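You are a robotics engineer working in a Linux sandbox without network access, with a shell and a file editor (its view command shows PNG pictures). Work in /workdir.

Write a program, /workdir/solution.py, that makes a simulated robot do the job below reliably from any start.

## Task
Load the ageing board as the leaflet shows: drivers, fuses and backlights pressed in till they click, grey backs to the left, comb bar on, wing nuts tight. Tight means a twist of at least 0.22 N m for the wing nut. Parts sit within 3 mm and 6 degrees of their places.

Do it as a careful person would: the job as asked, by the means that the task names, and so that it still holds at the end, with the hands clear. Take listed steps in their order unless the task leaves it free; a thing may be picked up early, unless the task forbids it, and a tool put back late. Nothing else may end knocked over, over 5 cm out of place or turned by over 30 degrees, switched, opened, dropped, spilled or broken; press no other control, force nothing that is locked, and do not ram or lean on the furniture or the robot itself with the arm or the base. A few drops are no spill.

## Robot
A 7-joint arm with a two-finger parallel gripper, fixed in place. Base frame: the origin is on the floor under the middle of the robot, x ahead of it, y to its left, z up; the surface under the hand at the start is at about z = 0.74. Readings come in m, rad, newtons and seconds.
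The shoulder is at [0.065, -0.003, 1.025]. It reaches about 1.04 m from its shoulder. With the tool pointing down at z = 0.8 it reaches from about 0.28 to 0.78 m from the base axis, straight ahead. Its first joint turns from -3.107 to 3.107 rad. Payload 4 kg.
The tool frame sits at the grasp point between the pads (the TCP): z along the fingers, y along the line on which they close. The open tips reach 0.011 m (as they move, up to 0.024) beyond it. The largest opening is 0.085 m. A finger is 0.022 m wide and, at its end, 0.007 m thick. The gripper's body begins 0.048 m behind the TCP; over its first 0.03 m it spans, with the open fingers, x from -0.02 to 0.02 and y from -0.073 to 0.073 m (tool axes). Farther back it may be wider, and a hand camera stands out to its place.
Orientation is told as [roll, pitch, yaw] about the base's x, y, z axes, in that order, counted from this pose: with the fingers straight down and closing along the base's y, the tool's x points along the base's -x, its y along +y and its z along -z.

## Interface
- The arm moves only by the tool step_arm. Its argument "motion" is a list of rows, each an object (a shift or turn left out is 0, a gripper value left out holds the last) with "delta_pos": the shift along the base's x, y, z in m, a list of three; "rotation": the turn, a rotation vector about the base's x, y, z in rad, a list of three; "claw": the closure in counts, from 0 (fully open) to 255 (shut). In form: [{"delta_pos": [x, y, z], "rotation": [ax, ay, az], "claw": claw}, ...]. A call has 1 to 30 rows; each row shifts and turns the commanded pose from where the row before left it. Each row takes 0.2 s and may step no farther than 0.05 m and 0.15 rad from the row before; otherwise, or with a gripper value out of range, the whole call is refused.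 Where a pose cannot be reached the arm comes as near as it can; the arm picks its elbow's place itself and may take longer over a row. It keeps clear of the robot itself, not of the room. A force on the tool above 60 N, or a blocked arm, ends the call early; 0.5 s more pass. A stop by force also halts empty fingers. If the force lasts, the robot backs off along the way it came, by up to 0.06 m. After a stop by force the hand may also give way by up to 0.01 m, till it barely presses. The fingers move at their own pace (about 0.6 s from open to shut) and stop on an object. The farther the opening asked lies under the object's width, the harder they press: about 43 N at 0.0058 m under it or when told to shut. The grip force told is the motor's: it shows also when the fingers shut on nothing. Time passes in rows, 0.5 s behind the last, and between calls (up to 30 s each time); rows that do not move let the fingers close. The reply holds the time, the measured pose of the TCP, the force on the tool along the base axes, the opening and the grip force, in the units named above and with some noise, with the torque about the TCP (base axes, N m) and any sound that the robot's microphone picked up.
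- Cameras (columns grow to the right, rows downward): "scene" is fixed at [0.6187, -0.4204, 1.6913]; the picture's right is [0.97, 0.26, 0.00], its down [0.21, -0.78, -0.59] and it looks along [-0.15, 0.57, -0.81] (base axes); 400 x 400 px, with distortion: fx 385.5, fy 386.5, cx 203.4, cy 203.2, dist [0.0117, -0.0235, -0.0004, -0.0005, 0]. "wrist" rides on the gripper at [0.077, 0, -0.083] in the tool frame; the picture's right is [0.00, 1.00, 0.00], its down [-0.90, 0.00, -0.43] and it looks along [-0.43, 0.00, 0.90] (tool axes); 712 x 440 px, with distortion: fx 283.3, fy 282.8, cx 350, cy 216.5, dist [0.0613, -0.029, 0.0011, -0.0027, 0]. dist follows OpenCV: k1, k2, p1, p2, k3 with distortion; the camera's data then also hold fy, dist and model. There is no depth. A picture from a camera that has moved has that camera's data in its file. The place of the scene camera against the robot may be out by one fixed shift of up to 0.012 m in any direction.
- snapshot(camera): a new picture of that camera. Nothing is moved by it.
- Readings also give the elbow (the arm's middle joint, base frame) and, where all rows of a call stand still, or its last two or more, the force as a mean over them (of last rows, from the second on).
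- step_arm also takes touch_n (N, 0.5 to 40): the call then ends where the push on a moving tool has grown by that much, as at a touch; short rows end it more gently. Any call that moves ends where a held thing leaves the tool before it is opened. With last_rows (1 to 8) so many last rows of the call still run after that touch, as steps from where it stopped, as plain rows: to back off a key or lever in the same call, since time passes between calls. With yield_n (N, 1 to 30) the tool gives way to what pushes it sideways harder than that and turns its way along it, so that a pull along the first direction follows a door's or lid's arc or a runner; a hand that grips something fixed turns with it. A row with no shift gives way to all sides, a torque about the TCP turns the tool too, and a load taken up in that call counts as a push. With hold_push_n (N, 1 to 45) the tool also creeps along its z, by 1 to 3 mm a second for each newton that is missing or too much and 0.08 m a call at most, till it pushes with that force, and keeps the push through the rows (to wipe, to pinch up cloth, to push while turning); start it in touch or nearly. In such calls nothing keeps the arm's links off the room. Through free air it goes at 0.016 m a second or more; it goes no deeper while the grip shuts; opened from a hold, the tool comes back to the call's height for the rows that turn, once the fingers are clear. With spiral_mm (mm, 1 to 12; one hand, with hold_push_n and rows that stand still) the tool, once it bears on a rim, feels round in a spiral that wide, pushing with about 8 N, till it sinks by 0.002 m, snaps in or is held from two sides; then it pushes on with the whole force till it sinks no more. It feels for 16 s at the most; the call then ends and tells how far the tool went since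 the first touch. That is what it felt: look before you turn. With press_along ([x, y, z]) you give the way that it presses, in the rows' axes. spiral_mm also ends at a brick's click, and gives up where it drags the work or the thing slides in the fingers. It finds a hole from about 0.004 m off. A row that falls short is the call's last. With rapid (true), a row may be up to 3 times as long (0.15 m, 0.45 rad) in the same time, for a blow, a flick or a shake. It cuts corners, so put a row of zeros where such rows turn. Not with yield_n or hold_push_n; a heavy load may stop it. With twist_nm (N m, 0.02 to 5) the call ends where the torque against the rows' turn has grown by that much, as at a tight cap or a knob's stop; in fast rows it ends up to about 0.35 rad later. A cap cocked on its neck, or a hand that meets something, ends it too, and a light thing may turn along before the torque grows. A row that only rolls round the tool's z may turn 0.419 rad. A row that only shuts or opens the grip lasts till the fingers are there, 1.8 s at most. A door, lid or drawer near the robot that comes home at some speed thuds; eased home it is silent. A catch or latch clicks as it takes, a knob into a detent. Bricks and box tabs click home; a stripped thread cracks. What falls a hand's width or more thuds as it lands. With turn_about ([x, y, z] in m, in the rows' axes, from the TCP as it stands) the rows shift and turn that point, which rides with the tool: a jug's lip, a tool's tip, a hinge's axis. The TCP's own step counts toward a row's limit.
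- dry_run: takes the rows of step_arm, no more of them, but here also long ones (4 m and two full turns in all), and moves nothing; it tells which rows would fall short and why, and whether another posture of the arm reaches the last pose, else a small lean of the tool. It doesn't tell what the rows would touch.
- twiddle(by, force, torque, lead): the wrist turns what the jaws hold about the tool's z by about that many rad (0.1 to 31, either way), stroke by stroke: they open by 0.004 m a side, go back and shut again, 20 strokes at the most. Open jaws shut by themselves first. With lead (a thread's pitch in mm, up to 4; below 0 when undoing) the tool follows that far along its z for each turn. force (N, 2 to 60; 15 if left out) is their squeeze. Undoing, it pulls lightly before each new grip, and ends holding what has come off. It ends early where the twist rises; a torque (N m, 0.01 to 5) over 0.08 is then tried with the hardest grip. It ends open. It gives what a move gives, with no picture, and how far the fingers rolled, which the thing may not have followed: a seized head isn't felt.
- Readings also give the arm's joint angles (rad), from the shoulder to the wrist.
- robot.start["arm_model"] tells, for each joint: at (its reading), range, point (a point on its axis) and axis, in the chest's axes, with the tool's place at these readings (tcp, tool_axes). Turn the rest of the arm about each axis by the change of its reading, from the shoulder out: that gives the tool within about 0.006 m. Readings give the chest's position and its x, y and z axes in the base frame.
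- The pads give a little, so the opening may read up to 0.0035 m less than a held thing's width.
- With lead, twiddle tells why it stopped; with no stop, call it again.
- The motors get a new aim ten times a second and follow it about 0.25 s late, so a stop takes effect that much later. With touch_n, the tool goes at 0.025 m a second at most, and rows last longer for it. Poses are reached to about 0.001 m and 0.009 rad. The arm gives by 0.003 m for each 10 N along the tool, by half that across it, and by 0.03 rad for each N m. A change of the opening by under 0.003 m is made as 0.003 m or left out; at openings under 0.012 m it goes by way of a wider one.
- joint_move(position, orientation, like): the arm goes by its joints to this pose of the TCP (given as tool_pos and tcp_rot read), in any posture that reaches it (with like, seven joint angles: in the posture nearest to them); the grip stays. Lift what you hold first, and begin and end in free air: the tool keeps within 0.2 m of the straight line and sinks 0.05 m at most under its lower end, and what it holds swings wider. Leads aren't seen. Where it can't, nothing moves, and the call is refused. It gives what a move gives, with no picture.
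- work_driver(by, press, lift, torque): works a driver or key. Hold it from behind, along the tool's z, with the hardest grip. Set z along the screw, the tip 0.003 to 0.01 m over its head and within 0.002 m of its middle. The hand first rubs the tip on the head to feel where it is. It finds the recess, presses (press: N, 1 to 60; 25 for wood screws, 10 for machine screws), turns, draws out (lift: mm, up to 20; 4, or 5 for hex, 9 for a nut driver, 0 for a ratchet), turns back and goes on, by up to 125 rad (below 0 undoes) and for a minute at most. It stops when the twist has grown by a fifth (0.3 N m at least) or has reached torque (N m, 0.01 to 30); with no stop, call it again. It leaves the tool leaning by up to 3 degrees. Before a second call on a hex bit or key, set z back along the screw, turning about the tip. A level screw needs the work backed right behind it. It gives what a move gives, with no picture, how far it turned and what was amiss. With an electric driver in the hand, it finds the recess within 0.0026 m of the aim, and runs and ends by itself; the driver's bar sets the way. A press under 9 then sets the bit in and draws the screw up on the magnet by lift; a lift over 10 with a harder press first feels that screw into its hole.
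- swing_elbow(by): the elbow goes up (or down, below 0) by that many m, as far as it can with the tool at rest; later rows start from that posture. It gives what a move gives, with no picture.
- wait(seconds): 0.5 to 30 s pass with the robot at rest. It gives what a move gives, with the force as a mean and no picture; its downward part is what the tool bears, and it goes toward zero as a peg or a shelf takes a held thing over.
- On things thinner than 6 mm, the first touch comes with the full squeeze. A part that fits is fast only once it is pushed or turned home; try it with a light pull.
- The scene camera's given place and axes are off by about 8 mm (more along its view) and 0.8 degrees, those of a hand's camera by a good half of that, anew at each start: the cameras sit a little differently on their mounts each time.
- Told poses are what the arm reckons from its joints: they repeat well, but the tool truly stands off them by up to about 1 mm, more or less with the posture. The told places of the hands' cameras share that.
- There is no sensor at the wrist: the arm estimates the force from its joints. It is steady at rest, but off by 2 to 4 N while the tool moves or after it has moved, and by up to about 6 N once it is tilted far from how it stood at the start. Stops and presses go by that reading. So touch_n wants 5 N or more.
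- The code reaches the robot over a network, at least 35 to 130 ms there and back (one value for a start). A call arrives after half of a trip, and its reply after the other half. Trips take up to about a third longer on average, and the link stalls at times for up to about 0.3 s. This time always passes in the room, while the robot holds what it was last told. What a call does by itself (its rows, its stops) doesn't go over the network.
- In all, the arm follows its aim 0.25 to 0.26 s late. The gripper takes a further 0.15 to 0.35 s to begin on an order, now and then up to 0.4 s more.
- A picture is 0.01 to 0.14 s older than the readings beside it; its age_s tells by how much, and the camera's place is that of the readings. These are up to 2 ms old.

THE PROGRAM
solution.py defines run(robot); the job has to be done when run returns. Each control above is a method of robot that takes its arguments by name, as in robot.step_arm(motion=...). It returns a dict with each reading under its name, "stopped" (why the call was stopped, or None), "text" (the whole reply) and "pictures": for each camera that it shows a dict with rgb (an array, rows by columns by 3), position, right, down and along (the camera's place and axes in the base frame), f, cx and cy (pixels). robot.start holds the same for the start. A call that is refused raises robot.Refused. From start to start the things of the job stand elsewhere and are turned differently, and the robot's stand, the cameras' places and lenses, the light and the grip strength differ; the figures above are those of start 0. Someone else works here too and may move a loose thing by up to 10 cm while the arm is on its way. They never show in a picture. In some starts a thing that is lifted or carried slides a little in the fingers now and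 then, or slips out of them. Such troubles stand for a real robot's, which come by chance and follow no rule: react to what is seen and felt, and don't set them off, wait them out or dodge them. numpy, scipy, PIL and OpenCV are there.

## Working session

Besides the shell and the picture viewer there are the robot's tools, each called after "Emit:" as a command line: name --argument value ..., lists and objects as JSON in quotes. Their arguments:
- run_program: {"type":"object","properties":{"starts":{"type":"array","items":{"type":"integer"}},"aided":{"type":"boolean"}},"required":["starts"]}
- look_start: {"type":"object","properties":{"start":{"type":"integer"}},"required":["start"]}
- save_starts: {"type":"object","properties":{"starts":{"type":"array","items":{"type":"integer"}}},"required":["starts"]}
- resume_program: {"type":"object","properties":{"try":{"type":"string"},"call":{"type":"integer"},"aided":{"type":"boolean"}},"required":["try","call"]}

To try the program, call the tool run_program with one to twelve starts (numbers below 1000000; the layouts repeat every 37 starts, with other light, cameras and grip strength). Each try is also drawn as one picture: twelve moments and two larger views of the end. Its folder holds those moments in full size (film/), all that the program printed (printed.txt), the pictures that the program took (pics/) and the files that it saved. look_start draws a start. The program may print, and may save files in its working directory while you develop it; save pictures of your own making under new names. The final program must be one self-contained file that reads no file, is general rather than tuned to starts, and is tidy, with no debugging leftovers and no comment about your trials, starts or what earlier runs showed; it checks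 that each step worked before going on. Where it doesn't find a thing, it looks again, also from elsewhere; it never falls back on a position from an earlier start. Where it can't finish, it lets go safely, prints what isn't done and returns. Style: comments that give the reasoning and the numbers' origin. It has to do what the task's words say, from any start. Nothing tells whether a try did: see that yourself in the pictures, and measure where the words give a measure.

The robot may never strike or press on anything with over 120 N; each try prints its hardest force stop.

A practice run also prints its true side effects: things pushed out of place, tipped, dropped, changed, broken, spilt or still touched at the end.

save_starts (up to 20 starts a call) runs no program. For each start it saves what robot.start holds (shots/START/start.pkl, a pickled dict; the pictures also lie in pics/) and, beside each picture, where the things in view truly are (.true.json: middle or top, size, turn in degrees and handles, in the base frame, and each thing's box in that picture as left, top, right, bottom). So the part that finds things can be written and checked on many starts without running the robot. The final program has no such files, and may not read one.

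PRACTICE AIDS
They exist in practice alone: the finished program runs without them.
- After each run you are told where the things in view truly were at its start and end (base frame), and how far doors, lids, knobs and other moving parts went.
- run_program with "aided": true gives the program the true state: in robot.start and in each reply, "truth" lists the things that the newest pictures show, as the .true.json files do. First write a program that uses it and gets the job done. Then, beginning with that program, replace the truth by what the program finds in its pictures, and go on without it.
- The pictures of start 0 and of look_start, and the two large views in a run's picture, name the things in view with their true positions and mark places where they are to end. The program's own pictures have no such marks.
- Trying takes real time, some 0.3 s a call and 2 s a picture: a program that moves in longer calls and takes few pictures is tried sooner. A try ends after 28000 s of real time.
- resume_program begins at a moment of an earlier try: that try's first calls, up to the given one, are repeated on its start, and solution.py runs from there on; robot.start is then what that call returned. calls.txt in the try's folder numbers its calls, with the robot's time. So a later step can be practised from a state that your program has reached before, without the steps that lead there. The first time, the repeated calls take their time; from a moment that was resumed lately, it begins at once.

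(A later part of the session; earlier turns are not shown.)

```bash
cd /workdir && cat src/50_bench.py
```

```text
# ---------------------------------------------------------------- what is where

# Colours after balancing a picture so that the table top shows as TABLE_COLOUR.
TABLE_COLOUR, BROWN, PRINT_GREEN = np.array([[46, 100, 88], [128, 104, 82], [50, 118, 72]], float)
PAINTS = {"white": (1, 1, 1), "green": (0.48, 1, 0.48), "orange": (1, 0.6, 0.16),
          "purple": (0.62, 0.36, 1), "blue": (0.25, 0.45, 1)}


def colour_scores(rgb):
    """How near each colour is in hue to each of PAINTS, as cosines."""
    rgb = np.asarray(rgb) / (np.linalg.norm(rgb, axis=-1, keepdims=True) + 1e-6)
    return rgb @ np.array([unit(paint) for paint in PAINTS.values()]).T


def lamp_colour(rgb):
    return COLOURS[colour_scores(rgb)[:3].argmax()]


def colour_at(views, points, screens=Boxes.around()):
    """The median colour of some points over the views that show them; black if none does."""
    seen = []
    for view in views:
        px = view.pixels(points)
        shown = view.sees(px) & ~blocked(view.pose.p, points, (view.hand + screens).planes())
        seen.extend(view.sample(px[None], view.rgb)[0][shown])
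    return np.median(seen, axis=0) if seen else np.zeros(3)


def disc(diameter):
    return cv2.getStructuringElement(cv2.MORPH_ELLIPSE, (int(diameter) | 1,) * 2)


def grid(frame, half_x, half_y, cell):
    """A table of points on the frame's level plane."""
    x, y = np.meshgrid(np.arange(-half_x, half_x, cell), np.arange(-half_y, half_y, cell))
    return frame(np.dstack([x, y, 0 * x]))


def coverage(views, points, test):
    """For each point the share of the views showing it in which its colour passes the test."""
    passed, shown = np.zeros((2, *points.shape[:2]), np.float32)
    for view in views:
        clear = view.filled.copy()
        view.paint(clear, view.hand.corners(), 0)
        px = view.pixels(points)
        clear = view.sample(px, clear, cv2.INTER_NEAREST)
        passed += clear * test(*view.sample(px, view.rgb).transpose(2, 0, 1))
        shown += clear
    return passed / np.maximum(shown, 1)


def find_patch(cover, points, inside, outside, yaws):
    """Slides and turns a stencil over the map, for the most cover inside and the least outside.

    inside and outside are lists of solids seen from above. Returns the stencil's pose and the
    mean cover inside less that outside.
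    """
    step, best = points[0, 1] - points[0, 0], (-1.0, None)
    cell, size = np.linalg.norm(step), np.abs(np.vstack(outside)).max() * 1.42
    x, y = np.meshgrid(*[np.arange(-int(size / cell), int(size / cell) + 1) * cell] * 2)
    spots = np.column_stack([x.ravel(), y.ravel(), 0 * x.ravel()])
    for yaw in yaws:
        inner, outer = (Boxes.around(*solids).grown(UP).at(flat_pose((0, 0, 0), yaw - bearing(step))).holds(spots)
                        for solids in (inside, outside))
        outer &= ~inner
        stencil = (inner / inner.sum() - outer / outer.sum()).reshape(x.shape).astype(np.float32)
        _, score, _, (col, row) = cv2.minMaxLoc(cv2.filter2D(cover, -1, stencil, borderType=cv2.BORDER_CONSTANT))
        if score > best[0]:
            best = score, flat_pose(points[row, col], yaw)
    return best[1], best[0]


def with_rim(solid):
    """A solid's corners pushed 20 mm outwards."""
    return solid + np.sign(solid) * 20 * MM


class Bench:
    """The places of the fixtures and the parts, and the specks: small cells in which something
    lies that has not been recognised yet."""

    CELL = 2 * MM
    STRANGE = 26        # grey levels; a bare top's grain and mottling stay under this

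    def __init__(self):
        self.table = 0.74       # the task's figure, until the board has been measured
        self.board = self.plate = self.rack = self.leaflet = None
        self.parts, self.zone_colours = [], ()
        self.specks, self.speck_colours = np.zeros((0, 3)), np.zeros(0, int)
        self.rim = None         # the table's edge, as rows (normal, offset)

    # Finding the fixtures.

    def find_board(self, views):
        """The print is greener than the table and has less blue in it."""
        points = grid(flat_pose([*views[0].pose.p[:2], self.table + BOARD_HEIGHT * MM]), 0.8, 0.8, 5 * MM)
        cover = coverage(views, points, lambda r, g, b: (g > 1.2 * r) & (b < 0.76 * g))
        guess, score = find_patch(cover, points, [PRINT], [with_rim(PRINT)], np.arange(0, 180, 3) * DEG)
        if score < 0.35:
            return False
        fits = [fit_pose(views, BOARD.model, guess @ side, (10, 10, 4), (0.3, 0.3, 3), (8, 6, 4, 3, 2))
                for side in EITHER_WAY]
        self.board, share = max(fits, key=lambda f: f[1])
        return share > 0.4

    def find_surroundings(self, views):
        """The table's edge, the two brown plates and the leaflet, which stand about square to the board."""
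        points = grid(flat_pose([*self.board.p[:2], self.table], bearing(self.board.x)), 0.8, 0.5, 4 * MM)
        teal = coverage(views, points, lambda r, g, b: (g > 1.3 * r) & (b > 0.7 * g) & (g > 30)) > 0.7
        _, patches = cv2.connectedComponents(cv2.morphologyEx(teal.astype(np.uint8), cv2.MORPH_OPEN, disc(5)))
        self.rim = ConvexHull(points[patches == np.bincount(patches[patches > 0]).argmax(), :2]).equations
        inland = self.inland(points) > 0.01
        yaws = bearing(self.board.x) + np.arange(-24, 25, 3) * DEG
        brown = inland * coverage(views, points, lambda r, g, b: (r > 1.08 * g) & (g > 1.05 * b))
        purple = coverage(views, points + 15 * MM * UP, lambda r, g, b: (b > 1.5 * g) & (r > 1.2 * g))
        plates = []
        for _ in range(2):
            pose, score = find_patch(brown, points, [PLATE_TOP], [with_rim(PLATE_TOP)], yaws)
            if score < 0.3:
                return False
            near = span(points - pose.p) < 0.16
            brown[near] = 0
            plates.append((purple[near].sum(), pose))
        (_, self.rack), (_, self.plate) = sorted(plates, key=lambda p: p[0])       # the fuses are on the plate
        pale = inland * coverage(views, points, lambda r, g, b: (r > 0.8 * g) & (b > 0.8 * g))
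        self.leaflet, score = find_patch(pale, points, [box((-211, 211), (0, 60), (0, 1))],
                                         [box((-241, 241), (-30, 30), (0, 1))], yaws)
        return score > 0.3 and self.fit_surroundings(views, (16, 12, 8, 5, 3))

    def fit_surroundings(self, views, reaches):
        shares = []
        for name, model, z in (("plate", PLATE.model, PLATE_HEIGHT), ("rack", RACK.model, PLATE_HEIGHT),
                               ("leaflet", LEAFLET, 0)):
            guess = getattr(self, name)
            pose, share = fit_pose(views, model, guess.raised(self.table + z * MM - guess.p[2]),
                                   (15, 15, 0.5), (0.05, 0.05, 4), reaches, spacing=6)
            setattr(self, name, pose)
            shares.append(share)
        return min(shares) > 0.1

    def calibrate(self, views, height_error):
        """Fits the board's pose together with the true seat of the camera on the hand, which is
        some 5 mm and half a degree from the told one. Returns that correction."""
        def place(x, k):
            # Moving the camera comes to the same as moving the board the other way.
            return views[k].pose @ (views[k].told @ Pose().nudged(x[:6])).inv() @ self.board.nudged(x[6:])

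        sigma = [*mm(6, 6, 6), 0.01, 0.01, 0.01, *mm(10, 10, height_error), 0.002, 0.002, 0.03]
        x, share = fit(views, BOARD.model, place, sigma, (12, 10, 8, 6, 4, 3, 2, 2), spacing=6)
        if share < 0.5:
            raise Trouble("the board does not look the same from all sides")
        self.board, mount = self.board.nudged(x[6:]), Pose().nudged(x[:6])
        self.table = self.board.p[2] - BOARD_HEIGHT * MM
        for view in views:
            view.pose = view.told @ mount
        return mount

    def take_stock(self, views):
        """Reads the zones' colours, and lists the parts. Those in holders are placed by their holders."""
        stripes = [colour_scores(colour_at(views, self.board(mm(*[(x + d, -9.1, 0) for d in (-20, 0, 20)]))))
                   for x in ZONES]
        order = max(itertools.permutations(range(3)), key=lambda o: sum(s[k] for s, k in zip(stripes, o)))
        self.zone_colours = [COLOURS[k] for k in order]
        self.parts = [Part(FUSE, "purple", self.plate @ pose) for pose in FUSE_SEATS]
        self.parts += [Part(TUBE, "white", self.plate @ pose) for pose in TUBE_SEATS]
        cards = [Part(CARD, None, self.rack @ pose) for pose in CARD_SEATS]
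        screens = Boxes.join(CARD.boxes.at(card.pose) for card in cards)
        for card in cards:
            # The front is more colourful than the grey back, or, if it is white, half as bright again.
            faces = [colour_at(views, card.pose(mm(*[(x, y, 70) for x in (-8, 0, 8)])), screens) for y in (-2, 2)]
            front = np.argmax([face.max() + np.ptp(face) for face in faces])
            card.colour, card.pose = lamp_colour(faces[front]), card.pose @ EITHER_WAY[front]
        self.parts += cards + [Part(BAR, "blue")] + [Part(DRIVER, colour) for colour in COLOURS[::-1]]
        self.parts += [Part(NUT, "white") for _ in STUDS]

    # The room that things take up.

    def inland(self, points):
        """How far inside the table's edge each point lies."""
        return -(points[..., :2] @ self.rim[:, :2].T + self.rim[:, 2]).max(-1)

    def tops(self):
        """The boxes that parts can lie on."""
        return Boxes.join([PLATE.base.at(self.plate), RACK.base.at(self.rack), BOARD.base.at(self.board)])

    def height_under(self, points):
        """The height of the table, plate or board under each point."""
        heights, tops = np.full(len(points), self.table), self.tops()
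        for k, pose in enumerate((self.plate, self.rack, self.board)):
            heights[tops[[k]].grown(UP).holds(points)] = pose.p[2]
        return heights

    def under(self, point):
        return np.append(point[:2], self.height_under(point[None]))

    def laid_flat(self, kind, pose):
        """The pose with the part flat on the top under it, if it is within 6 degrees and 4 mm of that."""
        face = np.rint(pose.R[2] * 0.503)       # the part's axis that is within 6 degrees of upright
        if face.any() and (face[2] < 1 or not kind.clicks):
            flat = kind.resting(turn(turn_onto(pose.R @ face, UP)) @ pose.R, self.under(pose(kind.middle)))
            if np.linalg.norm(flat(kind.middle) - pose(kind.middle)) < 4 * MM:
                return flat
        return None

    def placed(self, but=None):
        """The boxes of the parts whose places are known, but for one."""
        return Boxes.join(p.kind.boxes.at(p.pose) for p in self.parts if p.pose and p is not but)

    def known(self, but=None):
        """The boxes of everything recognised that stands on the tops, but for one part."""
        return Boxes.join([BOARD.fittings.at(self.board), PLATE.fittings.at(self.plate), RACK.fittings.at(self.rack),
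                           LEAFLET_BOXES.at(self.leaflet), self.placed(but)])

    def layer(self, height):
        """A box over the whole table, so many mm high."""
        return Boxes.around(box((-2000, 2000), (-2000, 2000), (-50, height))).at(flat_pose(UP * self.table))

    def obstacles(self, but=None, margin=1.5 * MM):
        """What the hand must keep out of. A speck counts as 16 mm high, like a lying nut."""
        if self.leaflet is None:
            return self.layer(280)      # until the leaflet is found, it may be anywhere
        low = self.specks[self.specks[:, 2] < self.table + 0.01]        # those on the board are mostly glare
        specks = Boxes(low + 8 * MM * UP, np.tile(np.eye(3), (len(low), 1, 1)), np.tile(mm(1, 1, 8), (len(low), 1)))
        return (self.layer(0) + self.tops()).grown(0.3 * MM) + (self.known(but) + specks).grown(margin)

    # Finding loose things.

    def strangeness(self, view, px, covers):
        """For a table of pixels: how far the view's colour there is from that of the bare top in any
        light (NaN where `covers` are in the way), that colour, and whether the top is the board's print."""
        top = view.filled.copy()
        view.paint(top, self.tops().corners()[:2], 2, rim=4)
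        view.paint(top, self.tops().corners()[2:], 0)
        view.paint(top, [self.board(PRINT)], 3)
        view.paint(top, (covers + view.hand).corners(), 0)
        top = view.sample(px, top * view.filled, cv2.INTER_NEAREST)
        rgb = view.sample(px, view.rgb)
        off = [np.linalg.norm(rgb - np.clip(rgb @ bare / (bare @ bare), 0, 1.35)[..., None] * bare, axis=2)
               for bare in (TABLE_COLOUR, BROWN, PRINT_GREEN)]       # shadows darken without limit
        # An edge of a brown plate shows a mixture of the two colours.
        return np.choose(top, [np.nan, *off, np.abs(rgb @ unit(np.cross(TABLE_COLOUR, BROWN)))]), rgb, top == 3

    def evidence(self, view, part):
        """A picture of the evidence for the part: 1 where its colour shows and no known thing accounts for
        that, -1 where a bare top shows, and in between where the part could be behind something."""
        image, px = np.full(view.shape, -1, np.float32), np.dstack(np.indices(view.shape)[::-1])
        view.paint(image, self.known().corners(), -0.3, rim=-0.3)
        for colour in sorted(part.colours, key="white".__ne__):
            covers = [p.kind.boxes.at(p.pose) for p in self.parts if p.pose and colour in p.colours]
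            covers += [Boxes.around(s).at(self.board) for s, c in zip(STRIPES, self.zone_colours) if c == colour]
            covers += [BOARD.fittings[len(SOCKETS):].at(self.board)] * (colour == "white")
            off, rgb, _ = self.strangeness(view, px, Boxes.join(covers + [LEAFLET_BOXES.at(self.leaflet)]))
            image[np.isnan(off) & (image < 0)] = 0
            # Glare turns a colour towards white, so each colour but white is given a lead.
            scores = colour_scores(rgb) + 0.03 * (np.array(list(PAINTS)) == colour) * (colour != "white")
            image[(off > self.STRANGE) & (scores.argmax(-1) == list(PAINTS).index(colour))] = 1
        return cv2.GaussianBlur(image, (0, 0), 1)

    def support(self, views, images, part, pose):
        """The mean evidence on the part's body in this pose, over what the views would show of it.
        It is -1 for a pose that is sunk into a top or into another part, or hangs in the air."""
        kind, known, corners = part.kind, self.known(but=part).near(pose.p, 0.2), pose(part.kind.corners)
        clearance, boxes = (corners[:, 2] - self.table).min(), kind.boxes.at(pose)
        if (clearance < -3.5 * MM or self.tops().grown(-3.5 * MM).holds(corners).any()
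                or boxes.grown(-4 * MM).meets(self.placed(but=part).grown(-4 * MM))
                or clearance > 3 * MM and not boxes.grown(3 * MM).meets(known + self.tops())):
            return -1.0
        points, total, count = pose(kind.skin), 0.0, 1.0
        for view, image in zip(views, images):
            px = view.pixels(points)
            weights = np.maximum(kind.normals @ pose.R.T @ unit(view.pose.p - pose.p), 0) * view.sees(px)
            weights *= ~blocked(view.pose.p, points, (view.hand + known).planes())
            total, count = total + weights @ view.sample(px[None], image)[0], count + weights.sum()
        return total / count

    def tumbled(self, views, images, part, point):
        """Poses at any tilt, best first, in which the part's body covers the most evidence in all views.
        Each starts in a spot near the point that shows the part's colour from all sides, and climbs
        from there by random steps."""
        kind, chance = part.kind, np.random.default_rng(0)
        spots = (grid(flat_pose([*point[:2], self.table]), 0.11, 0.11, 3 * MM).reshape(-1, 1, 3)
                 + np.arange(0, 0.12, 3 * MM)[:, None] * UP)
        odds = np.mean([view.sample(view.pixels(spots), image) for view, image in zip(views, images)], axis=0)
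        odds *= (odds > 0.5) & (self.inland(spots) > 0) & (spots[..., 2] >= self.height_under(spots[:, 0])[:, None])
        if np.count_nonzero(odds) < 4:
            return []

        def covered(p, R):
            points, normals = p[:, None] + (kind.skin - kind.middle) @ R.swapaxes(1, 2), kind.normals @ R.swapaxes(1, 2)
            return sum((np.maximum(normals @ unit(view.pose.p - point), 0)
                        * view.sample(view.pixels(points), image)).sum(1) for view, image in zip(views, images))

        p = chance.choice(spots.reshape(-1, 3), 240, p=(odds ** 6).ravel() / (odds ** 6).sum())
        R = Rotation.from_quat(chance.normal(size=(len(p), 4))).as_matrix()
        score = covered(p, R)
        for scale in np.geomspace(1, 0.05, 200):
            step = scale * chance.normal(size=(len(p), 6)) * chance.random((len(p), 1))
            q, S = p + 0.4 * kind.radius * step[:, :3], Rotation.from_rotvec(step[:, 3:]).as_matrix() @ R
            new = covered(q, S)
            gain = new > score
            p[gain], R[gain], score[gain] = q[gain], S[gain], new[gain]
        return [pose_with(R[k], kind.middle, p[k]) for k in np.argsort(-score)]

    def map_specks(self, views, frame, half_x, half_y):
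        """Renews the specks in a rectangle. Glare wanders from view to view and things do not,
        so a cell holds something only if it looks strange in over two thirds of the views of it."""
        points = grid(frame, half_x, half_y, self.CELL)
        points[..., 2] = self.height_under(points.reshape(-1, 3)).reshape(points.shape[:2])
        covers = self.known() + Boxes.around(*STRIPES).at(self.board)
        off, rgb, on_print = map(np.array, zip(*(self.strangeness(view, view.pixels(points + 7 * MM * UP), covers)
                                                 for view in views)))
        off[on_print != (points[..., 2] > self.table + 15 * MM)] = np.nan
        count = (~np.isnan(off)).sum(0)
        seen = (count >= 2) & (self.inland(points) > 25 * MM)
        pick = np.argsort(off, axis=0)[(count // 3,) + tuple(np.indices(count.shape))]       # NaN sorts last
        off = np.where(seen, np.take_along_axis(off, pick[None], 0)[0], 0).astype(np.float32)
        # What glare is left is wider than any part.
        strange = cv2.morphologyEx(off, cv2.MORPH_TOPHAT, disc(48 * MM / self.CELL)) > self.STRANGE
        rows, cols = (2 * k for k in np.nonzero(strange[::2, ::2]))
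        cells = np.rint((frame.inv()(self.specks)[:, :2] + [half_x, half_y]) / self.CELL).astype(int)
        within = ((cells >= 0) & (cells < seen.shape[::-1])).all(1)
        self.keep_specks(~(within & seen[cells[:, 1] * within, cells[:, 0] * within]))
        self.specks = np.vstack([self.specks, points[rows, cols]])
        self.speck_colours = np.append(self.speck_colours, colour_scores(rgb[pick[rows, cols], rows, cols]).argmax(1))

    def keep_specks(self, which):
        self.specks, self.speck_colours = self.specks[which], self.speck_colours[which]

    def enter(self, part, pose):
        """Notes where a part is. The specks on it and in a 7 mm fringe of blur are explained by it."""
        part.pose, part.measured = pose, True
        self.keep_specks(~part.kind.boxes.at(pose).grown(7 * MM).holds(self.specks + 7 * MM * UP))

    def heaps(self, part):
        """Groups of specks that have the part's colour and are no wider than it, the fullest first."""
        left = self.specks[np.isin(self.speck_colours, [list(PAINTS).index(c) for c in part.colours])]
        heaps = []
        while len(left):
            near = span(left[:, None] - left) < part.kind.radius + 3 * MM
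            middle = left[near[near.sum(1).argmax()]].mean(0)
            taken = span(left - middle) < part.kind.radius + 5 * MM
            heaps.append(left[taken])
            left = left[~taken]
        return [heap for heap in heaps if len(heap) >= 3]

    def empty_holders(self, part):
        """The poses in which the part could stand in a holder."""
        poses = {FUSE: [self.plate @ pose for pose in FUSE_SEATS],
                 CARD: [self.rack @ pose @ side for pose in CARD_SEATS for side in EITHER_WAY]}
        others = self.placed(but=part).grown(2 * MM)
        return [pose for pose in poses.get(part.kind, ())
                if not any(part.kind.boxes.at(pose.raised(height)).meets(others) for height in (0, 0.012, 0.024))]

    def free_spots(self, part, goal):
        """Seven places on the bare table with room round them, near the part's way to the goal and where
        the arm moves most freely, 0.58 m from its base."""
        points = grid(flat_pose(UP * self.table), 0.8, 0.8, 0.02).reshape(-1, 3)
        points = points[(np.abs(span(points) - 0.58) < 0.2) & (self.inland(points) > part.kind.radius + 0.05)]
        room = np.minimum((self.known(part) + self.tops()).distance(points),
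                          span(points[:, None] - self.specks).min(1, initial=1)) - part.kind.radius
        worth = (np.minimum(room, 0.06) - 0.15 * np.abs(span(points) - 0.58)
                 - 0.04 * (span(points - part.middle) + span(points - goal)))
        spots = []
        for k in np.argsort(-worth):
            if room[k] > 0.012 and len(spots) < 7 and all(span(points[k] - spot) > 0.09 for spot in spots):
                spots.append(points[k])
        return spots
```

```bash
cd /workdir && cat src/60_plan.py
```

```text
# ---------------------------------------------------------------- ways and grasps

HOVER = 0.035       # the hand takes its last picture this far over a grasp


class Mover:
    """Takes the hand, and what it holds, from pose to pose without touching anything."""

    def __init__(self, arm, bench):
        self.arm, self.bench = arm, bench

    def possible(self, pose, hand, obstacles, strain=0.6):
        """Whether the arm reaches the pose without much strain, and it and `hand` are clear there."""
        kinematics = self.arm.kinematics
        return (kinematics.strain(pose.p, pose.R) < strain
                and not (hand.at(pose) + kinematics.forearm(pose)).meets(obstacles))

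    def ways(self, start, goal, hand, floor, strain=2.5):
        """Sweeps from over the start to over the goal that go no higher than they must, nor lower than
        `floor` over the table. They keep 12 mm from all that is known, and from a layer of 22 mm on the
        table, where someone may have put something. Nothing overhangs, so higher is always clear too."""
        obstacles = (self.bench.obstacles(margin=0) + self.bench.layer(22)).grown(12 * MM)
        start, goal = (p.raised(max(0, self.bench.table + floor - p.p[2])) for p in (start, goal))
        for bulge in (0, -0.08, 0.08, -0.16, 0.16):
            poses = sweep(start, goal, bulge)
            lifts = [bisect.bisect(range(40), False, key=lambda cm: not hand.at(p.raised(cm / 100)).meets(obstacles))
                     if hand.at(p).meets(obstacles) else 0 for p in poses]
            # The arm lags by over a row and cuts corners, so it rises three poses early and sinks as late.
            poses = [p.raised(cm / 100) for p, cm in zip(poses, maximum_filter1d(lifts, 7))]
            if not strain or all(self.possible(p, hand, obstacles, strain) for p in poses[::-2]):
                yield poses

    def best_way(self, start, goal, hand, load, **options):
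        """The first way there is, or, with a part in the hand, the one on which a fall does least harm:
        the further it falls the further it bounces, in among the fixtures or over the table's edge."""
        def harm(way):
            points = np.array([pose(load.p[0]) for pose in way])
            fall, among = points[:, 2] - self.bench.table, self.bench.height_under(points) > self.bench.table
            return (fall + 0.1 * among + 10 * np.maximum(0.04 + 0.6 * fall - self.bench.inland(points), 0)).sum()

        for floor in (0, 0.15, 0.3):
            ways = self.ways(start, goal, hand, floor, **options)
            if way := min(ways, key=harm, default=None) if len(load.p) else next(ways, None):
                return way
        return None

    def unwind(self):
        """Goes by the joints into an easy posture, high over everything. With the hand leaning
        50 degrees out there the wrist is nearly straight, so it can flip back without a wide swing."""
        arm, out = self.arm, level(self.arm.aim.p)
        with contextlib.suppress(Trouble):      # a twisted arm may not get all the way
            arm.move(arm.aim.raised(max(0, self.bench.table + 0.35 - arm.aim.p[2])))
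        pose = Pose(0.7 * out + UP * (self.bench.table + 0.42), hand_axes(out, 50 * DEG))
        arm.joint_move(pose, arm.joints)
        arm.joint_move(pose, arm.kinematics.angles(pose.p, pose.R))

    def go(self, goal, opening=None, load=Boxes.around()):
        arm = self.arm
        arm.raise_elbow()
        if arm.twisted:
            self.unwind()
        hand = hand_boxes(arm.width) + hand_boxes(opening or arm.width) + load
        # If there is no direct way, the hand goes by way of an easy pose half way round. On the way
        # there the strain only gets less.
        out = level(level(arm.aim.p) + level(goal.p))
        easy = Pose(0.5 * out + UP * (self.bench.table + 0.12), hand_axes(out))
        ways = [self.best_way(arm.aim, goal, hand, load)]
        if ways[0] is None:
            ways = [self.best_way(arm.aim, easy, hand, load, strain=None), self.best_way(easy, goal, hand, load)]
        if None in ways:
            raise Trouble("there is no clear way for the hand")
        for way in ways:
            if way[0].p[2] > arm.aim.p[2] + MM:
                arm.move(way[0])
            for leg in np.array_split(np.arange(1, len(way)), (len(way) + 10) // 12):
                arm.move(*(way[k] for k in leg), opening=opening)
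                arm.raise_elbow()
        if arm.aim.p[2] > goal.p[2] + 2 * MM:
            arm.move(goal, step=0.03)

    def rise(self):
        """Draws the fingers up from where they are, by more than the deepest holder's 25 mm."""
        self.arm.move(backed(self.arm.aim, HOVER), step=0.013)

    def tip_poses(self, place, part=None):
        """The poses, the easiest first, with the shut finger tips on a place (a pose) of the part."""
        obstacles = self.bench.obstacles(but=part)
        for lean, yaws in ((0, (0, 90, 180, 270)), *((lean, range(15, 360, 30)) for lean in (0, 25, -25, 45))):
            tips = place.p + UP * 11 * MM * abs(np.sin(lean * DEG))     # a leaning tip touches with its corner
            tools = [pose_with(hand_axes(heading(bearing(place.y) + yaw * DEG), lean * DEG), UP * tip_reach(0), tips)
                     for yaw in yaws]
            for tool in sorted(tools, key=lambda t: self.arm.kinematics.strain(t.p, t.R)):
                if self.possible(tool.raised(2 * MM), hand_boxes(MM), obstacles):
                    yield tool

    def lower_tips(self, tool, scope):
        """Lowers the shut finger tips from `scope` above the pose to `scope` below it. Returns how far
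        above it they met something."""
        self.go(tool.raised(scope + 0.01), MM)
        return self.arm.lower(tool.p[2] - scope, 7) - scope

    def touch(self, place, scope, part=None):
        for tool in self.tip_poses(place, part):
            return self.lower_tips(tool, scope)
        raise Trouble("there is no room for the finger tips")


# hand: the tool's pose in the part's frame. axis: the part's direction that closing turns square to
# the pads. opening: of the fingers before and after the grip. depth: how far inside its rim the
# worse pad bears on the part.
Grasp = namedtuple("Grasp", "cost hand axis width opening depth")
LEANS = np.arange(-40, 66, 5) * DEG     # with more the camera (below 0) or the wrist would touch the table
SHIFTS = [(aside, up) for aside in (0, -4, 4, -8, 8, -12, 12) for up in (0, 2.5, 5)] + [(0, 8), (-6, 8), (6, 8)]


def closing_lines(kind, pose, axis):
    """The lines to close along for a grip, each with the part's direction that ends up on it, and
    how far the part is askew then. A slight tilt is ignored. A part with thin edges that has
    rolled over onto one of them is also taken with level fingers, and friction holds it askew."""
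    for own in np.unique(np.round([s * twin.R @ axis for twin in kind.twins for s in (1, -1)], 6) + 0.0, axis=0):
        y = pose.R @ own
        if abs(y[2]) < np.sin(50 * DEG):
            yield y if abs(y[2]) > 0.08 else level(y), own, 0
        if axis is EX and kind in (NUT, CARD) and 0.08 < abs(y[2]) < 0.5:
            yield level(y), level(y) @ pose.R, y[2]


def pad_depth(kind, faces, hand, width):
    """How far inside its rim the worse pad bears on its face of the part. It is 0 if that is
    under 1.5 mm, where a pad rides over the edge, or if more of the hand touches the part."""
    seen, boxes = hand.inv(), hand_boxes(width)
    depth = min(np.minimum(11 * MM - np.abs(x), tip_reach(width) - z).max(initial=0)
                for x, _, z in (seen(face).T for face in faces))
    part = kind.boxes.at(seen)
    bad = depth < 1.5 * MM or boxes[:8].grown(-0.7 * MM * EY).meets(part) or boxes[8:].meets(part.grown(2 * MM))
    return 0 if bad else depth


def grasps_of(kind, pose, floor, grips, shifts):
    """The grasps of a part that lies in this pose on a top at the height `floor`: each grip at
    each lean, and shifted aside and upwards by each pair of `shifts` (mm)."""
    for rank, (axis, thickness, point, bite) in enumerate(grips):
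        centre = pose(point)
        bite = min(bite, centre[2] - floor - 0.6 * MM)
        for y, square, skew in closing_lines(kind, pose, axis):
            width = np.ptp(kind.corners @ square) if skew else thickness
            faces = [kind.shell[np.abs((kind.shell - point) @ square - side * width) < 0.7 * MM] for side in (0.5, -0.5)]
            for lean in LEANS:
                R = hand_axes(np.cross(y, -UP), lean)
                R = turn(turn_onto(R[:, 1], y)) @ R
                # A leaning pad (22 mm wide) holds with its lower corner, which goes `bite` deep.
                sin = abs(np.sin(lean))
                x = max(0, 11 * MM - bite * sin) * min(1, 2 * sin)
                reach = (bite - (11 * MM - x) * sin) / np.cos(lean)
                tool = pose_with(R, [-np.sign(lean) * x, 0, tip_reach(width) - reach], centre)
                ways = np.array([level(np.cross(y, UP)), rising(tool)]) * MM
                for aside, up in shifts:
                    hand = pose.inv() @ tool.shifted([aside, up] @ ways)
                    depth = pad_depth(kind, faces, hand, width)
                    if depth:
                        cost = 0.8 * min(rank, 2) + 4 * skew ** 2 + (3.5 * MM / depth) ** 2 + 0.08 * (abs(aside) + up)
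                        yield Grasp(cost, hand, square, width, max(width + 5.5 * MM, 14 * MM), depth)


@functools.cache
def resting_grasps(kind, way):
    return list(grasps_of(kind, kind.resting(kind.lies[way], np.zeros(3)), 0, kind.grips, SHIFTS[:15]))


class Planner:
    """Finds how to take a part and where to put it, so that it gets to its slot in the end.

    The fingers close along a level line, and the hand leans about that line. A part that lies
    on its side is taken with a lean one way and stood up with a lean the other way. If that
    cannot be done in one go, the part is first put on a free spot or in an empty holder.
    """

    REGRASP = 1.5       # the cost of one more grasp; a hand that leans by 70 degrees costs as much
    DETOUR = 2          # the cost of carrying the part a metre further

    def __init__(self, mover, part, home):
        self.mover, self.bench, self.part, self.kind, self.home = mover, mover.bench, part, part.kind, home
        self.obstacles = self.bench.obstacles(but=part)

    def spots(self):
        return self.bench.free_spots(self.part, self.home.p)

    def works(self, grasp, pose):
        """Whether the hand can be in this grasp of the part at this pose, and can rise from there."""
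        tool, hand = pose @ grasp.hand, hand_boxes(grasp.opening) + hand_boxes(grasp.width)
        return (self.mover.possible(tool, hand, self.obstacles)
                and not hand.at(backed(tool, 0.015)).meets(self.obstacles)
                and self.mover.possible(backed(tool, 0.035).raised(0.065), hand, self.obstacles, 1.5))

    def efforts(self, grasps, poses):
        """For each pose of the part and each grasp a quick figure that is least with the fingers down
        and the arm at ease; infinite if it is out of the question."""
        axes, points = np.array([g.hand.R for g in grasps]), np.array([g.hand.p for g in grasps])
        corners = np.array([g.hand(hand_boxes(g.opening)[[0, 4, 9, 10]].corners().reshape(-1, 3)) for g in grasps])
        efforts = np.full((len(poses), len(grasps)), np.inf)
        for row, pose in zip(efforts, poses):
            x, y, z = (pose.R[2] @ axes).T
            lean = np.arctan2(x, -z)
            k = np.flatnonzero((np.abs(y) < 0.77) & (np.abs(lean - LEANS.mean()) < 58 * DEG))
            k = k[(corners[k] @ pose.R[2]).min(1) + pose.p[2] > self.bench.table]
            if len(k):
                strain = self.mover.arm.kinematics.strain(pose(points[k]), pose.R @ axes[k])
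                row[k] = np.where(strain < 0.6, lean[k] ** 2 + 8 * y[k] ** 2 + 2 * strain, np.inf)
        return efforts

    def stages(self):
        """Where the part can be put in between: the pose it then rests in, the number of that way
        of lying, and the poses to let it go in, each with a cost."""
        kind = self.kind
        for spot, (way, rest) in itertools.product(self.spots, enumerate(kind.rests)):
            upright = rest[2, 2] > 0.99
            # A nut tips over only at 44 degrees, so it falls onto its foot from 28; on its side it may roll.
            tilts = {0: 0} if kind is not NUT else {0: 0, 15: 0.2, 28: 0.6} if upright else {0: 1.5}
            tilts.update({-tilt: cost for tilt, cost in tilts.items()})
            for yaw in range(0, 360 // len(kind.twins) if upright else 360, 30):
                R = turn(UP * (bearing(spot) + yaw * DEG)) @ rest
                # Where the finger tips stand out under the part, it may fall the last 3 mm.
                yield kind.resting(R, spot), way, [(kind.resting(R @ turn(EX * tilt * DEG), spot + 3 * MM * UP), cost)
                                                   for tilt, cost in tilts.items()]
        for pose in self.bench.empty_holders(self.part):
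            yield pose, len(kind.lies) - 1, [(pose, 0.5)]

    def search(self, own, stages):
        """The cheapest way home by the stages: its cost, its first grasp and the pose that this leads to.
        The costs are the quick figures; only the grasps of the way that looks best are tested in full."""
        kind, home = self.kind, len(stages) + 1
        sets = [own] + [resting_grasps(kind, way) for way in range(len(kind.lies) * bool(stages))]
        grasps, owner = sum(sets, []), np.repeat(np.arange(len(sets)), [len(s) for s in sets])
        starts = [self.part.pose] + [rest for rest, _, _ in stages]
        take = self.efforts(grasps, starts) + [g.cost for g in grasps]
        take[owner != np.array([[0]] + [[way + 1] for _, way, _ in stages])] = np.inf
        # Each end is a pose to take the part to, the number of the start that follows, and a cost.
        ends = [(self.home @ twin, home, 0) for twin in kind.twins]
        ends += [(pose @ twin, k + 1, cost + self.REGRASP) for k, (_, _, releases) in enumerate(stages)
                 for pose, cost in releases for twin in kind.twins]
        # As a last resort a part that is propped up goes to a free spot as it is, and lies down there.
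        if stages and not self.bench.laid_flat(kind, starts[0]) and not self.part.seated:
            ends += [(kind.resting(turn(UP * yaw * DEG) @ starts[0].R, spot).raised(4 * MM), home, 15)
                     for spot in self.spots for yaw in range(0, 360, 60)]
        poses, following, costs = zip(*ends)
        detours = [span(pose.p - starts[0].p) + span(pose.p - self.home.p) - span(starts[0].p - self.home.p)
                   for pose in poses]
        leave = self.efforts(grasps, poses) + (costs + self.DETOUR * np.array(detours))[:, None]
        # A part that is held less than 5 mm deep turns between the pads when it is pressed in.
        leave[:len(kind.twins)] += [np.inf if -g.hand.z[2] < np.cos(kind.slant) else 6 * (kind.clicks and g.depth < 5 * MM)
                                    for g in grasps]
        works = functools.cache(lambda g, pose: self.works(grasps[g], pose))
        while True:
            value = np.append(np.full(home, np.inf), 0)
            for _ in range(4 if stages else 1):
                onward = leave + value[list(following), None]
                value[:home] = (take + onward.min(0)).min(1)
            if value[0] == np.inf:
                return np.inf, None, None
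            start, steps = 0, []
            while start != home and len(steps) < 4:
                best = (take[start] + onward.min(0)).argmin()
                end = onward[:, best].argmin()
                # Each grasp between these two poses that is found wanting is struck out.
                for g in np.argsort(take[start] + leave[end]):
                    if np.isinf(take[start, g] + leave[end, g]):
                        break
                    if not works(g, starts[start]):
                        take[start, g] = np.inf
                    elif not works(g, poses[end]):
                        leave[end, g] = np.inf
                    else:
                        break
                steps.append(np.isfinite(take[start, best] + leave[end, best]) and (grasps[best], poses[end]))
                start = following[end]
            if all(steps):
                return value[0], *steps[0]

    def plan(self, chance):
        """The next grasp and the pose to take the part to, or None. The search widens till it finds
        a cheap way. `chance` (0 or more) shuffles the grasps' order by that much, so that a grasp
        that has failed is not tried for ever."""
        kind, pose, floor = self.kind, self.part.pose, self.bench.under(self.part.middle)[2]
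        for grips, shifts, staged, cheap in ((kind.grips, SHIFTS[:2], False, 2.5), (kind.grips, SHIFTS, True, 9),
                                             (kind.grips + kind.spare_grips, SHIFTS, True, np.inf)):
            own = [grasp._replace(cost=grasp.cost + chance * np.random.random())
                   for grasp in grasps_of(kind, pose, floor, grips, shifts) if self.works(grasp, pose)]
            cost, grasp, end = self.search(own, list(self.stages()) if staged else []) if own else (np.inf,) * 3
            if cost < cheap:
                wide = grasp._replace(opening=max(grasp.opening, grasp.width + 10 * MM))
                return wide if self.works(wide, pose) and self.works(wide, end) else grasp, end
        return None

    def escapes(self):
        """Level shifts that take the part to a more open place, the best first."""
        kind, bench = self.kind, self.bench
        things, tops = (some.near(self.part.middle, kind.radius + 0.15) for some in (bench.known(self.part), bench.tops()))
        points, solid, shifts = self.part.pose(kind.shell[::12]), (things + tops).grown(-1.5 * MM), {}
        for way in map(heading, np.arange(0, 360, 15) * DEG):
            # It slides till more of it runs into something; a little further, that may turn it aside.
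            free = next((d for d in np.arange(0, 0.1, 3 * MM)
                         if solid.holds(points + d * way).sum() > solid.holds(points).sum() + 2), 0.1)
            for distance in {min(free + 0.01, limit) for limit in (0.025, 0.05, 0.1)}:
                end = points + min(distance, free) * way
                if free > 4 * MM and bench.inland(points + distance * way).min() > min(bench.inland(points).min(), 0.06):
                    room = np.minimum(things.distance(end), 0.04).mean() + np.minimum(tops.distance(end), 0.02).mean()
                    shifts[room - 0.1 * abs(span(end.mean(0)) - 0.58) + 0.004 * np.random.random()] = distance * way
        return [shifts[worth] for worth in sorted(shifts, reverse=True)]

    def shove(self):
        """For a part that cannot be gripped where it lies: the tool's pose with the shut finger tips
        beside it, and the shift that pushes it clear. None if it cannot be done."""
        kind, pose, hand = self.kind, self.part.pose, hand_boxes(MM)
        if self.part.seated or kind is TUBE and pose.tilt < 15 * DEG:
            return None
        body, zs, escapes = kind.boxes.at(pose).grown(2 * MM), pose(kind.corners)[:, 2], self.escapes()
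        heights = [z for z in zs.min() + mm(1, 5, 12, 26) if z < zs.max() - 1.5 * MM]
        for aside, lean, shift, z, yaw in itertools.product((0, 0.5, -0.5), (0, 25, -25), escapes, heights, (0, 90, 180, 270)):
            way, R = unit(shift), hand_axes(heading(bearing(shift) + yaw * DEG), lean * DEG)
            tips = np.append(self.part.middle[:2], z + 11 * MM * abs(np.sin(lean * DEG)))
            tool = pose_with(R, UP * tip_reach(0), tips + aside * kind.radius * np.cross(UP, way))
            back = bisect.bisect(range(250), False, key=lambda k: not hand.at(tool.shifted(-k * MM * way)).meets(body))
            tool = tool.shifted(-back * MM * way)
            if back and all(self.mover.possible(tool.shifted(some).raised(2 * MM), hand, self.obstacles)
                            for some in np.linspace(0, shift, 10)):
                return tool, shift
        return None
```

```bash
cd /workdir && cat src/70_eyes.py
```

```text
# ---------------------------------------------------------------- looking

class Eyes:
    """Takes pictures with the hand camera, and finds and measures things in them."""

    # Sight lines in the tool frame that pass the open fingers: one for a single picture, and three
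    # that are about 45 degrees apart for measuring in depth.
    AHEAD = [unit([-0.2, 0, 1])]
    TRIPLE = [unit([0.05, 0.45, 1]), unit([-0.5, 0, 1]), unit([0.05, -0.45, 1])]
    # Points to look at (board frame) that cover the table as far as the arm reaches.
    SURVEY = [(-0.3, -0.12), (-0.5, 0), (-0.25, 0.1), (0, 0.1), (0, -0.12), (0.22, -0.12), (0.22, 0.12),
              (0.42, 0.12), (0.42, -0.12)]

    def __init__(self, mover):
        self.mover, self.arm, self.bench = mover, mover.arm, mover.bench
        self.mount, self.gain = Pose(), np.ones(3)

    def shoot(self):
        """A picture, balanced by the table top: exposure and colour cast change between pictures."""
        picture = self.arm.robot.snapshot(camera="wrist")["pictures"]["wrist"]
        colours = np.asarray(picture["rgb"], float)[::3, ::3, :3].reshape(-1, 3)
        r, g, b = (colours * self.gain).T
        teal = (g > 1.5 * r) & (b > 0.72 * g) & (b < 1.1 * g) & (g > 25)
        if teal.mean() > 0.04:
            self.gain = TABLE_COLOUR / np.median(colours[teal], axis=0)
        return View(picture, hand_boxes(self.arm.width)[:9].at(self.arm.pose), self.gain, self.mount)

    def viewpoints(self, point, lines, heights, sides=(0, 40, -40, 80, -80, 120, -120),
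                   leans=(15, 25, 35, 45, 5, -10), part=None):
        """Poses, all turned alike, from which the camera sees the point along each of the lines.
        Poses with something else in the way are taken only if there are no others."""
        obstacles, hand = self.bench.obstacles(margin=0).grown(12 * MM), hand_boxes(FULL_OPEN)
        screens = self.bench.known(but=part).grown(6 * MM) if self.bench.leaflet else Boxes.around()
        screens = screens[screens.p[:, 2] + screens.extent()[:, 2] > point[2] + 0.04].planes()
        for hidden, height, side, lean in itertools.product((0, 1, 3), heights, sides, leans):
            R = hand_axes(heading(bearing(point) + side * DEG), lean * DEG)
            eyes = [point + sight * height / sight[2] for sight in lines @ R.T]
            poses = [pose_with(R, CAMERA, eye) for eye in eyes]
            if (sum(blocked(eye, point[None], screens)[0] for eye in eyes) <= hidden
                    and all(self.mover.possible(pose, hand, obstacles) for pose in poses)):
                return poses
        return []

    def look(self, point, lines, heights, **options):
        views = []
        for pose in self.viewpoints(point, lines, heights, **options):
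            with contextlib.suppress(Trouble):      # the other pictures may do
                self.mover.go(pose, FULL_OPEN)
                views.append(self.shoot())
        return views

    def scan(self, height, shift=(0, 0)):
        """Pictures from all over the table."""
        return [view for x, y in self.SURVEY for view in
                self.look(self.bench.board([x + shift[0], y + shift[1], -0.02]), self.AHEAD, [height, 0.42])]

    def map_table(self, views):
        self.bench.map_specks(views, flat_pose(self.bench.board.p, bearing(self.bench.board.x)), 0.7, 0.4)

    def feel_board(self):
        """Pictures can hardly tell a lower board from a camera that sits lower on the hand, so the
        board's height is taken from a light touch on a bare part of it."""
        bench = self.bench
        rise = self.mover.touch(bench.board @ flat_pose(mm(0, -15, 0)), 6 * MM)
        self.mover.rise()
        if abs(rise) < 5 * MM:
            bench.board = bench.board.raised(rise)
        return abs(rise) < 5 * MM

    def survey(self):
        """Finds the fixtures, calibrates the camera on the board, and maps the loose things."""
        arm, bench = self.arm, self.bench
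        arm.move(arm.aim.raised(max(0, bench.table + 0.4 - arm.aim.p[2])), opening=FULL_OPEN)
        high, = self.viewpoints(np.array([0.55, 0.1, bench.table]), self.AHEAD, [0.55])
        arm.joint_move(high, arm.kinematics.angles(high.p, high.R))
        views = [self.shoot()]
        others = [(0.5, -0.3), (0.35, 0.45), (0.6, 0.2)]
        while not bench.find_board(views[-1:]):
            if not others:
                raise Trouble("the board was not found")
            views += self.look(np.array([*others.pop(), bench.table]), self.AHEAD, [0.5])
        views += self.scan(0.42)
        if not bench.find_surroundings(views):
            bench.leaflet = None
            views += self.scan(0.48, (-0.1, 0.05))
            if not bench.find_surroundings(views):
                raise Trouble("the parts' holders were not found")
        bench.take_stock(views)
        # The camera's seat shows only between views in which the hand is turned very differently.
        for side, leans in ((-90, (45, 35, 25)), (-90, (-10, 0)), (0, (20,)), (90, (-10, 0)), (90, (45, 35, 25))):
            sides = [(bearing(bench.board.y) - bearing(bench.board.p)) / DEG + side]
            views += self.look(bench.board.p, self.AHEAD, [0.22, 0.26, 0.3], sides=sides, leans=leans)
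        self.mount = bench.calibrate(views, 5)
        bench.take_stock(views)
        if self.feel_board():
            self.mount = bench.calibrate(views, 0.02)
        bench.fit_surroundings(views, (8, 5, 3, 2))
        bench.take_stock(views)
        self.map_table(views)

    # Loose parts.

    def match(self, views, images, part, guesses, heap=()):
        """Fits the part's model from each guess, and narrows the guesses down. Returns the best pose
        and its score: the share of its outline that lies on edges, less what the evidence in
        `images` speaks against it, and less a little for specks of the heap that it leaves unexplained."""
        kind, screens = part.kind, self.bench.known(but=part)
        screens = screens.near(guesses[0].p, 0.2)

        def judged(guess, shift, swing, reaches):
            pose, score = fit_pose(views, kind.model, guess, shift, swing, reaches, kind.middle,
                                   screens=screens, spacing=max(3, 60 * kind.radius))
            # The true pose has a support of 0 (a nut, with its hole) to 1; edges of other things give -0.3 or less.
            score -= np.interp(self.bench.support(views, images, part, pose), (-0.5, -0.1, 0.5), (0.5, 0.1, 0))
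            if len(heap):
                score -= 0.5 * (1 - kind.boxes.at(pose).grown(5 * MM).holds(heap + 7 * MM * UP).mean())
            return score, pose

        for keep, *freedom in ((10, (5, 5, 2), (4, 4, 8), (9, 5)), (3, (2, 2, 2), (6, 6, 5), (5, 4, 3)),
                               (1, (1, 1, 1), (3, 3, 3), (3, 2))):
            fits = sorted((judged(guess, *freedom) for guess in guesses), key=lambda f: -f[0])[:keep]
            guesses = [pose for _, pose in fits]
        score, pose = fits[0]
        if kind is TUBE and pose.tilt > 20 * DEG:       # it is round, so its x may as well be level
            pose = pose.turned(turn_onto(pose.x, level(np.cross(UP, pose.z))), pose.p)
        if kind is CARD and part.likely:
            # Only its tab tells front from back, and that is often hidden; then it faces as it did before.
            score, pose = max((judged(pose @ side, (0.3, 0.3, 0.3), (0.5, 0.5, 0.5), (3, 2)) for side in EITHER_WAY),
                              key=lambda f: f[0] + 0.025 * f[1].y @ part.likely.y)
        # That a part lies flat tells its height and tilt better than the pictures do.
        if flat := self.bench.laid_flat(kind, pose):
            flat_score, flat = judged(flat, (1.5, 1.5, 0.05), (0.05, 0.05, 2), (4, 3, 2))
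            if flat_score > score - 0.1:
                return max(score, flat_score), flat
        return score, pose

    def sightings(self, views, part, point):
        """What the views may show at the point, as (score, pose, part); the quickest tests come first."""
        bench, size = self.bench, part.kind.radius + 0.07
        images = functools.cache(lambda some: [bench.evidence(view, some) for view in views])
        if part.likely and span(part.likely(part.kind.middle) - point) < 0.01:
            yield *self.match(views, images(part), part, [part.likely]), part
        # Any of the missing parts, lying flat on a heap of specks of its colour.
        bench.map_specks(views, flat_pose(point), size, size)
        for other in {(p.kind, p.colour): p for p in [*bench.parts, part] if p.pose is None}.values():
            for heap in [h for h in bench.heaps(other) if span(h.mean(0) - point) < other.kind.radius + 0.01][:1]:
                long_way = bearing(np.linalg.eigh(np.cov(heap[:, :2].T))[1][:, 1])
                guesses = other.kind.lying(bench.under(heap.mean(0)), long_way)
                yield *self.match(views, images(other), other, guesses, heap), other
        # The part itself, further off or propped up on something.
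        guesses = bench.tumbled(views, images(part), part, point)[:120]
        if guesses:
            flat = part.kind.lying(bench.under(guesses[0](part.kind.middle)), bearing(guesses[0].z))
            yield *self.match(views, images(part), part, flat + guesses), part

    def examine(self, part, point, side=0):
        """Looks closely at a point where the part may be, and enters whichever missing part is there.
        The right model mostly scores over 0.7 and a wrong one under 0.5; a doubtful case gets a
        second look from another side."""
        heights, views = np.array([0.17, 0.21, 0.26, 0.32]) + max(0, part.kind.radius - 0.09), []
        for more, enough in ((0, 0.7), (70, 0.55)):
            sides = sorted(range(-120, 121, 40), key=lambda s: abs(wrap((s - side - more) * DEG)))
            views += self.look(point, self.TRIPLE, heights, sides=sides, part=part)
            best = (0, None, None)
            for score, pose, other in self.sightings(views, part, point) if views else ():
                if other.kind is not DRIVER or lamp_colour(colour_at(views, pose([DRIVER.middle]))) == other.colour:
                    best = max(best, (score, other, pose), key=lambda sighting: sighting[0])
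                if best[0] > 0.8:
                    break
            score, other, pose = best
            if score > enough:
                return self.bench.enter(other, pose)
            if score < 0.35:
                break
            point = pose(other.kind.middle)

    def find(self, part):
        """Looks for a part where it is likely to be and at specks of its colour; then, from nearer and
        from other places and sides, over the whole table again."""
        for height, shift, side in ((None, None, 0), (0.36, (0.03, 0.03), -70), (0.28, (-0.06, -0.03), 70),
                                    (0.28, (0.1, 0.08), -30)):
            if part.pose is None and height:
                self.map_table(self.scan(height, shift))
            tried = []
            while part.pose is None and len(tried) < 4:
                points = [heap.mean(0) + 7 * MM * UP for heap in self.bench.heaps(part)]
                if part.likely:
                    points.insert(bool(height), part.likely(part.kind.middle))
                points = [p for p in points if all(span(p - t) > 0.015 for t in tried)]
                if not points:
                    break
                tried.append(points[0])
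                self.examine(part, points[0], side)
        return part.pose is not None

    # Measuring from one picture.

    def refit(self, view, part):
        """The part's pose and the share of its outline that the view bears out. One picture tells
        little about depth and tilt, so these are held to what is known; only in its holder may a
        part lean either way on its foot."""
        pivot, axes, swing, leans = part.kind.middle, np.eye(3), (0.3, 0.3, 0.7), (0,)
        if part.kind.play and not part.measured:
            pivot, axes, swing, leans = np.zeros(3), part.pose.R, (part.kind.play / 2, 0.1, 1), (0, -1, 1)
        return max((fit_pose([view], part.kind.model, part.pose @ Pose(R=turn(EX * lean * part.kind.play * DEG)),
                             (1.5, 1.5, 0.4), swing, (8, 5, 3, 2), pivot, axes, screens=self.bench.known(but=part))
                    for lean in leans), key=lambda f: f[1])

    def confirm(self, part):
        """Whether a part that has just been let go is seen in its pose: from here, or on a closer look."""
        pose, part.measured = part.pose, True
        if self.refit(self.shoot(), part)[1] > 0.4:
            return True
        part.doubt(pose)
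        return self.find(part) and np.linalg.norm(part.middle - pose(part.kind.middle)) < 3 * MM

    def board_near(self, view, slot, load):
        """The board's pose as it looks from here. This takes out the arm's own error, which is up
        to 1 mm and changes with its posture."""
        bench = self.bench
        pose, share = fit_pose([view], BOARD.model, bench.board, (1, 1, 0.5), (0.05, 0.05, 0.15), (5, 3, 2),
                               slot.pose.p * [1, 1, 0], screens=load + bench.placed(), spacing=5)
        return pose if share > 0.4 else bench.board

    def in_hand(self, view, kind, held, first, pressed=False):
        """The held part's pose in the tool frame. It can have slid down between the pads at any time
        since it was taken with the tool at `first`. Only a press can also have pushed it up, or turned
        it between them. The greater the change, the better it has to fit the picture."""
        if kind is BAR:     # its ends are out of view, and its sides alone tell nothing new
            return held
        tool = self.arm.pose
        ups = [rising(tool), tool.R @ first.R.T @ rising(first)]
        ups = [*ups, unit(sum(ups))] if ups[0] @ ups[1] < 0.9 else ups[:1]
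        slides = [(0, UP)] + list(itertools.product((3, 6, 9), ups)) + [(-3, ups[0]), (-6, ups[0])] * pressed
        pads, fits = tool([0, 0, tip_reach(self.arm.width) - 5 * MM]), [(0.3, tool @ held)]
        for (slid, up), turned in itertools.product(slides, (0, -7, 7, -14, 14) if pressed else (0,)):
            guess = (tool @ held).shifted(-slid * MM * up).turned(tool.y * turned * DEG, pads)
            pose, share = fit_pose([view], kind.model, guess, (0.8, 0.3, 0.8), (0.4, 2 if turned else 0.8, 0.3),
                                   (4, 3, 2), guess.inv()(pads), tool.R)
            fits.append((share - 0.04 * (slid != 0) - 0.01 * abs(slid) - 0.15 * (turned != 0) - 0.005 * abs(turned), pose))
        pose = max(fits, key=lambda f: f[0])[1]
        if kind is CARD:        # in the hand its tab shows for certain which way it faces
            (share, _), (other, turned) = (fit_pose([view], kind.model, pose @ side, (0.1,) * 3, (0.1,) * 3, (2,))[::-1]
                                           for side in EITHER_WAY)
            pose = turned if other > max(share + 0.06, 0.8) else pose
        return tool.inv() @ pose
```

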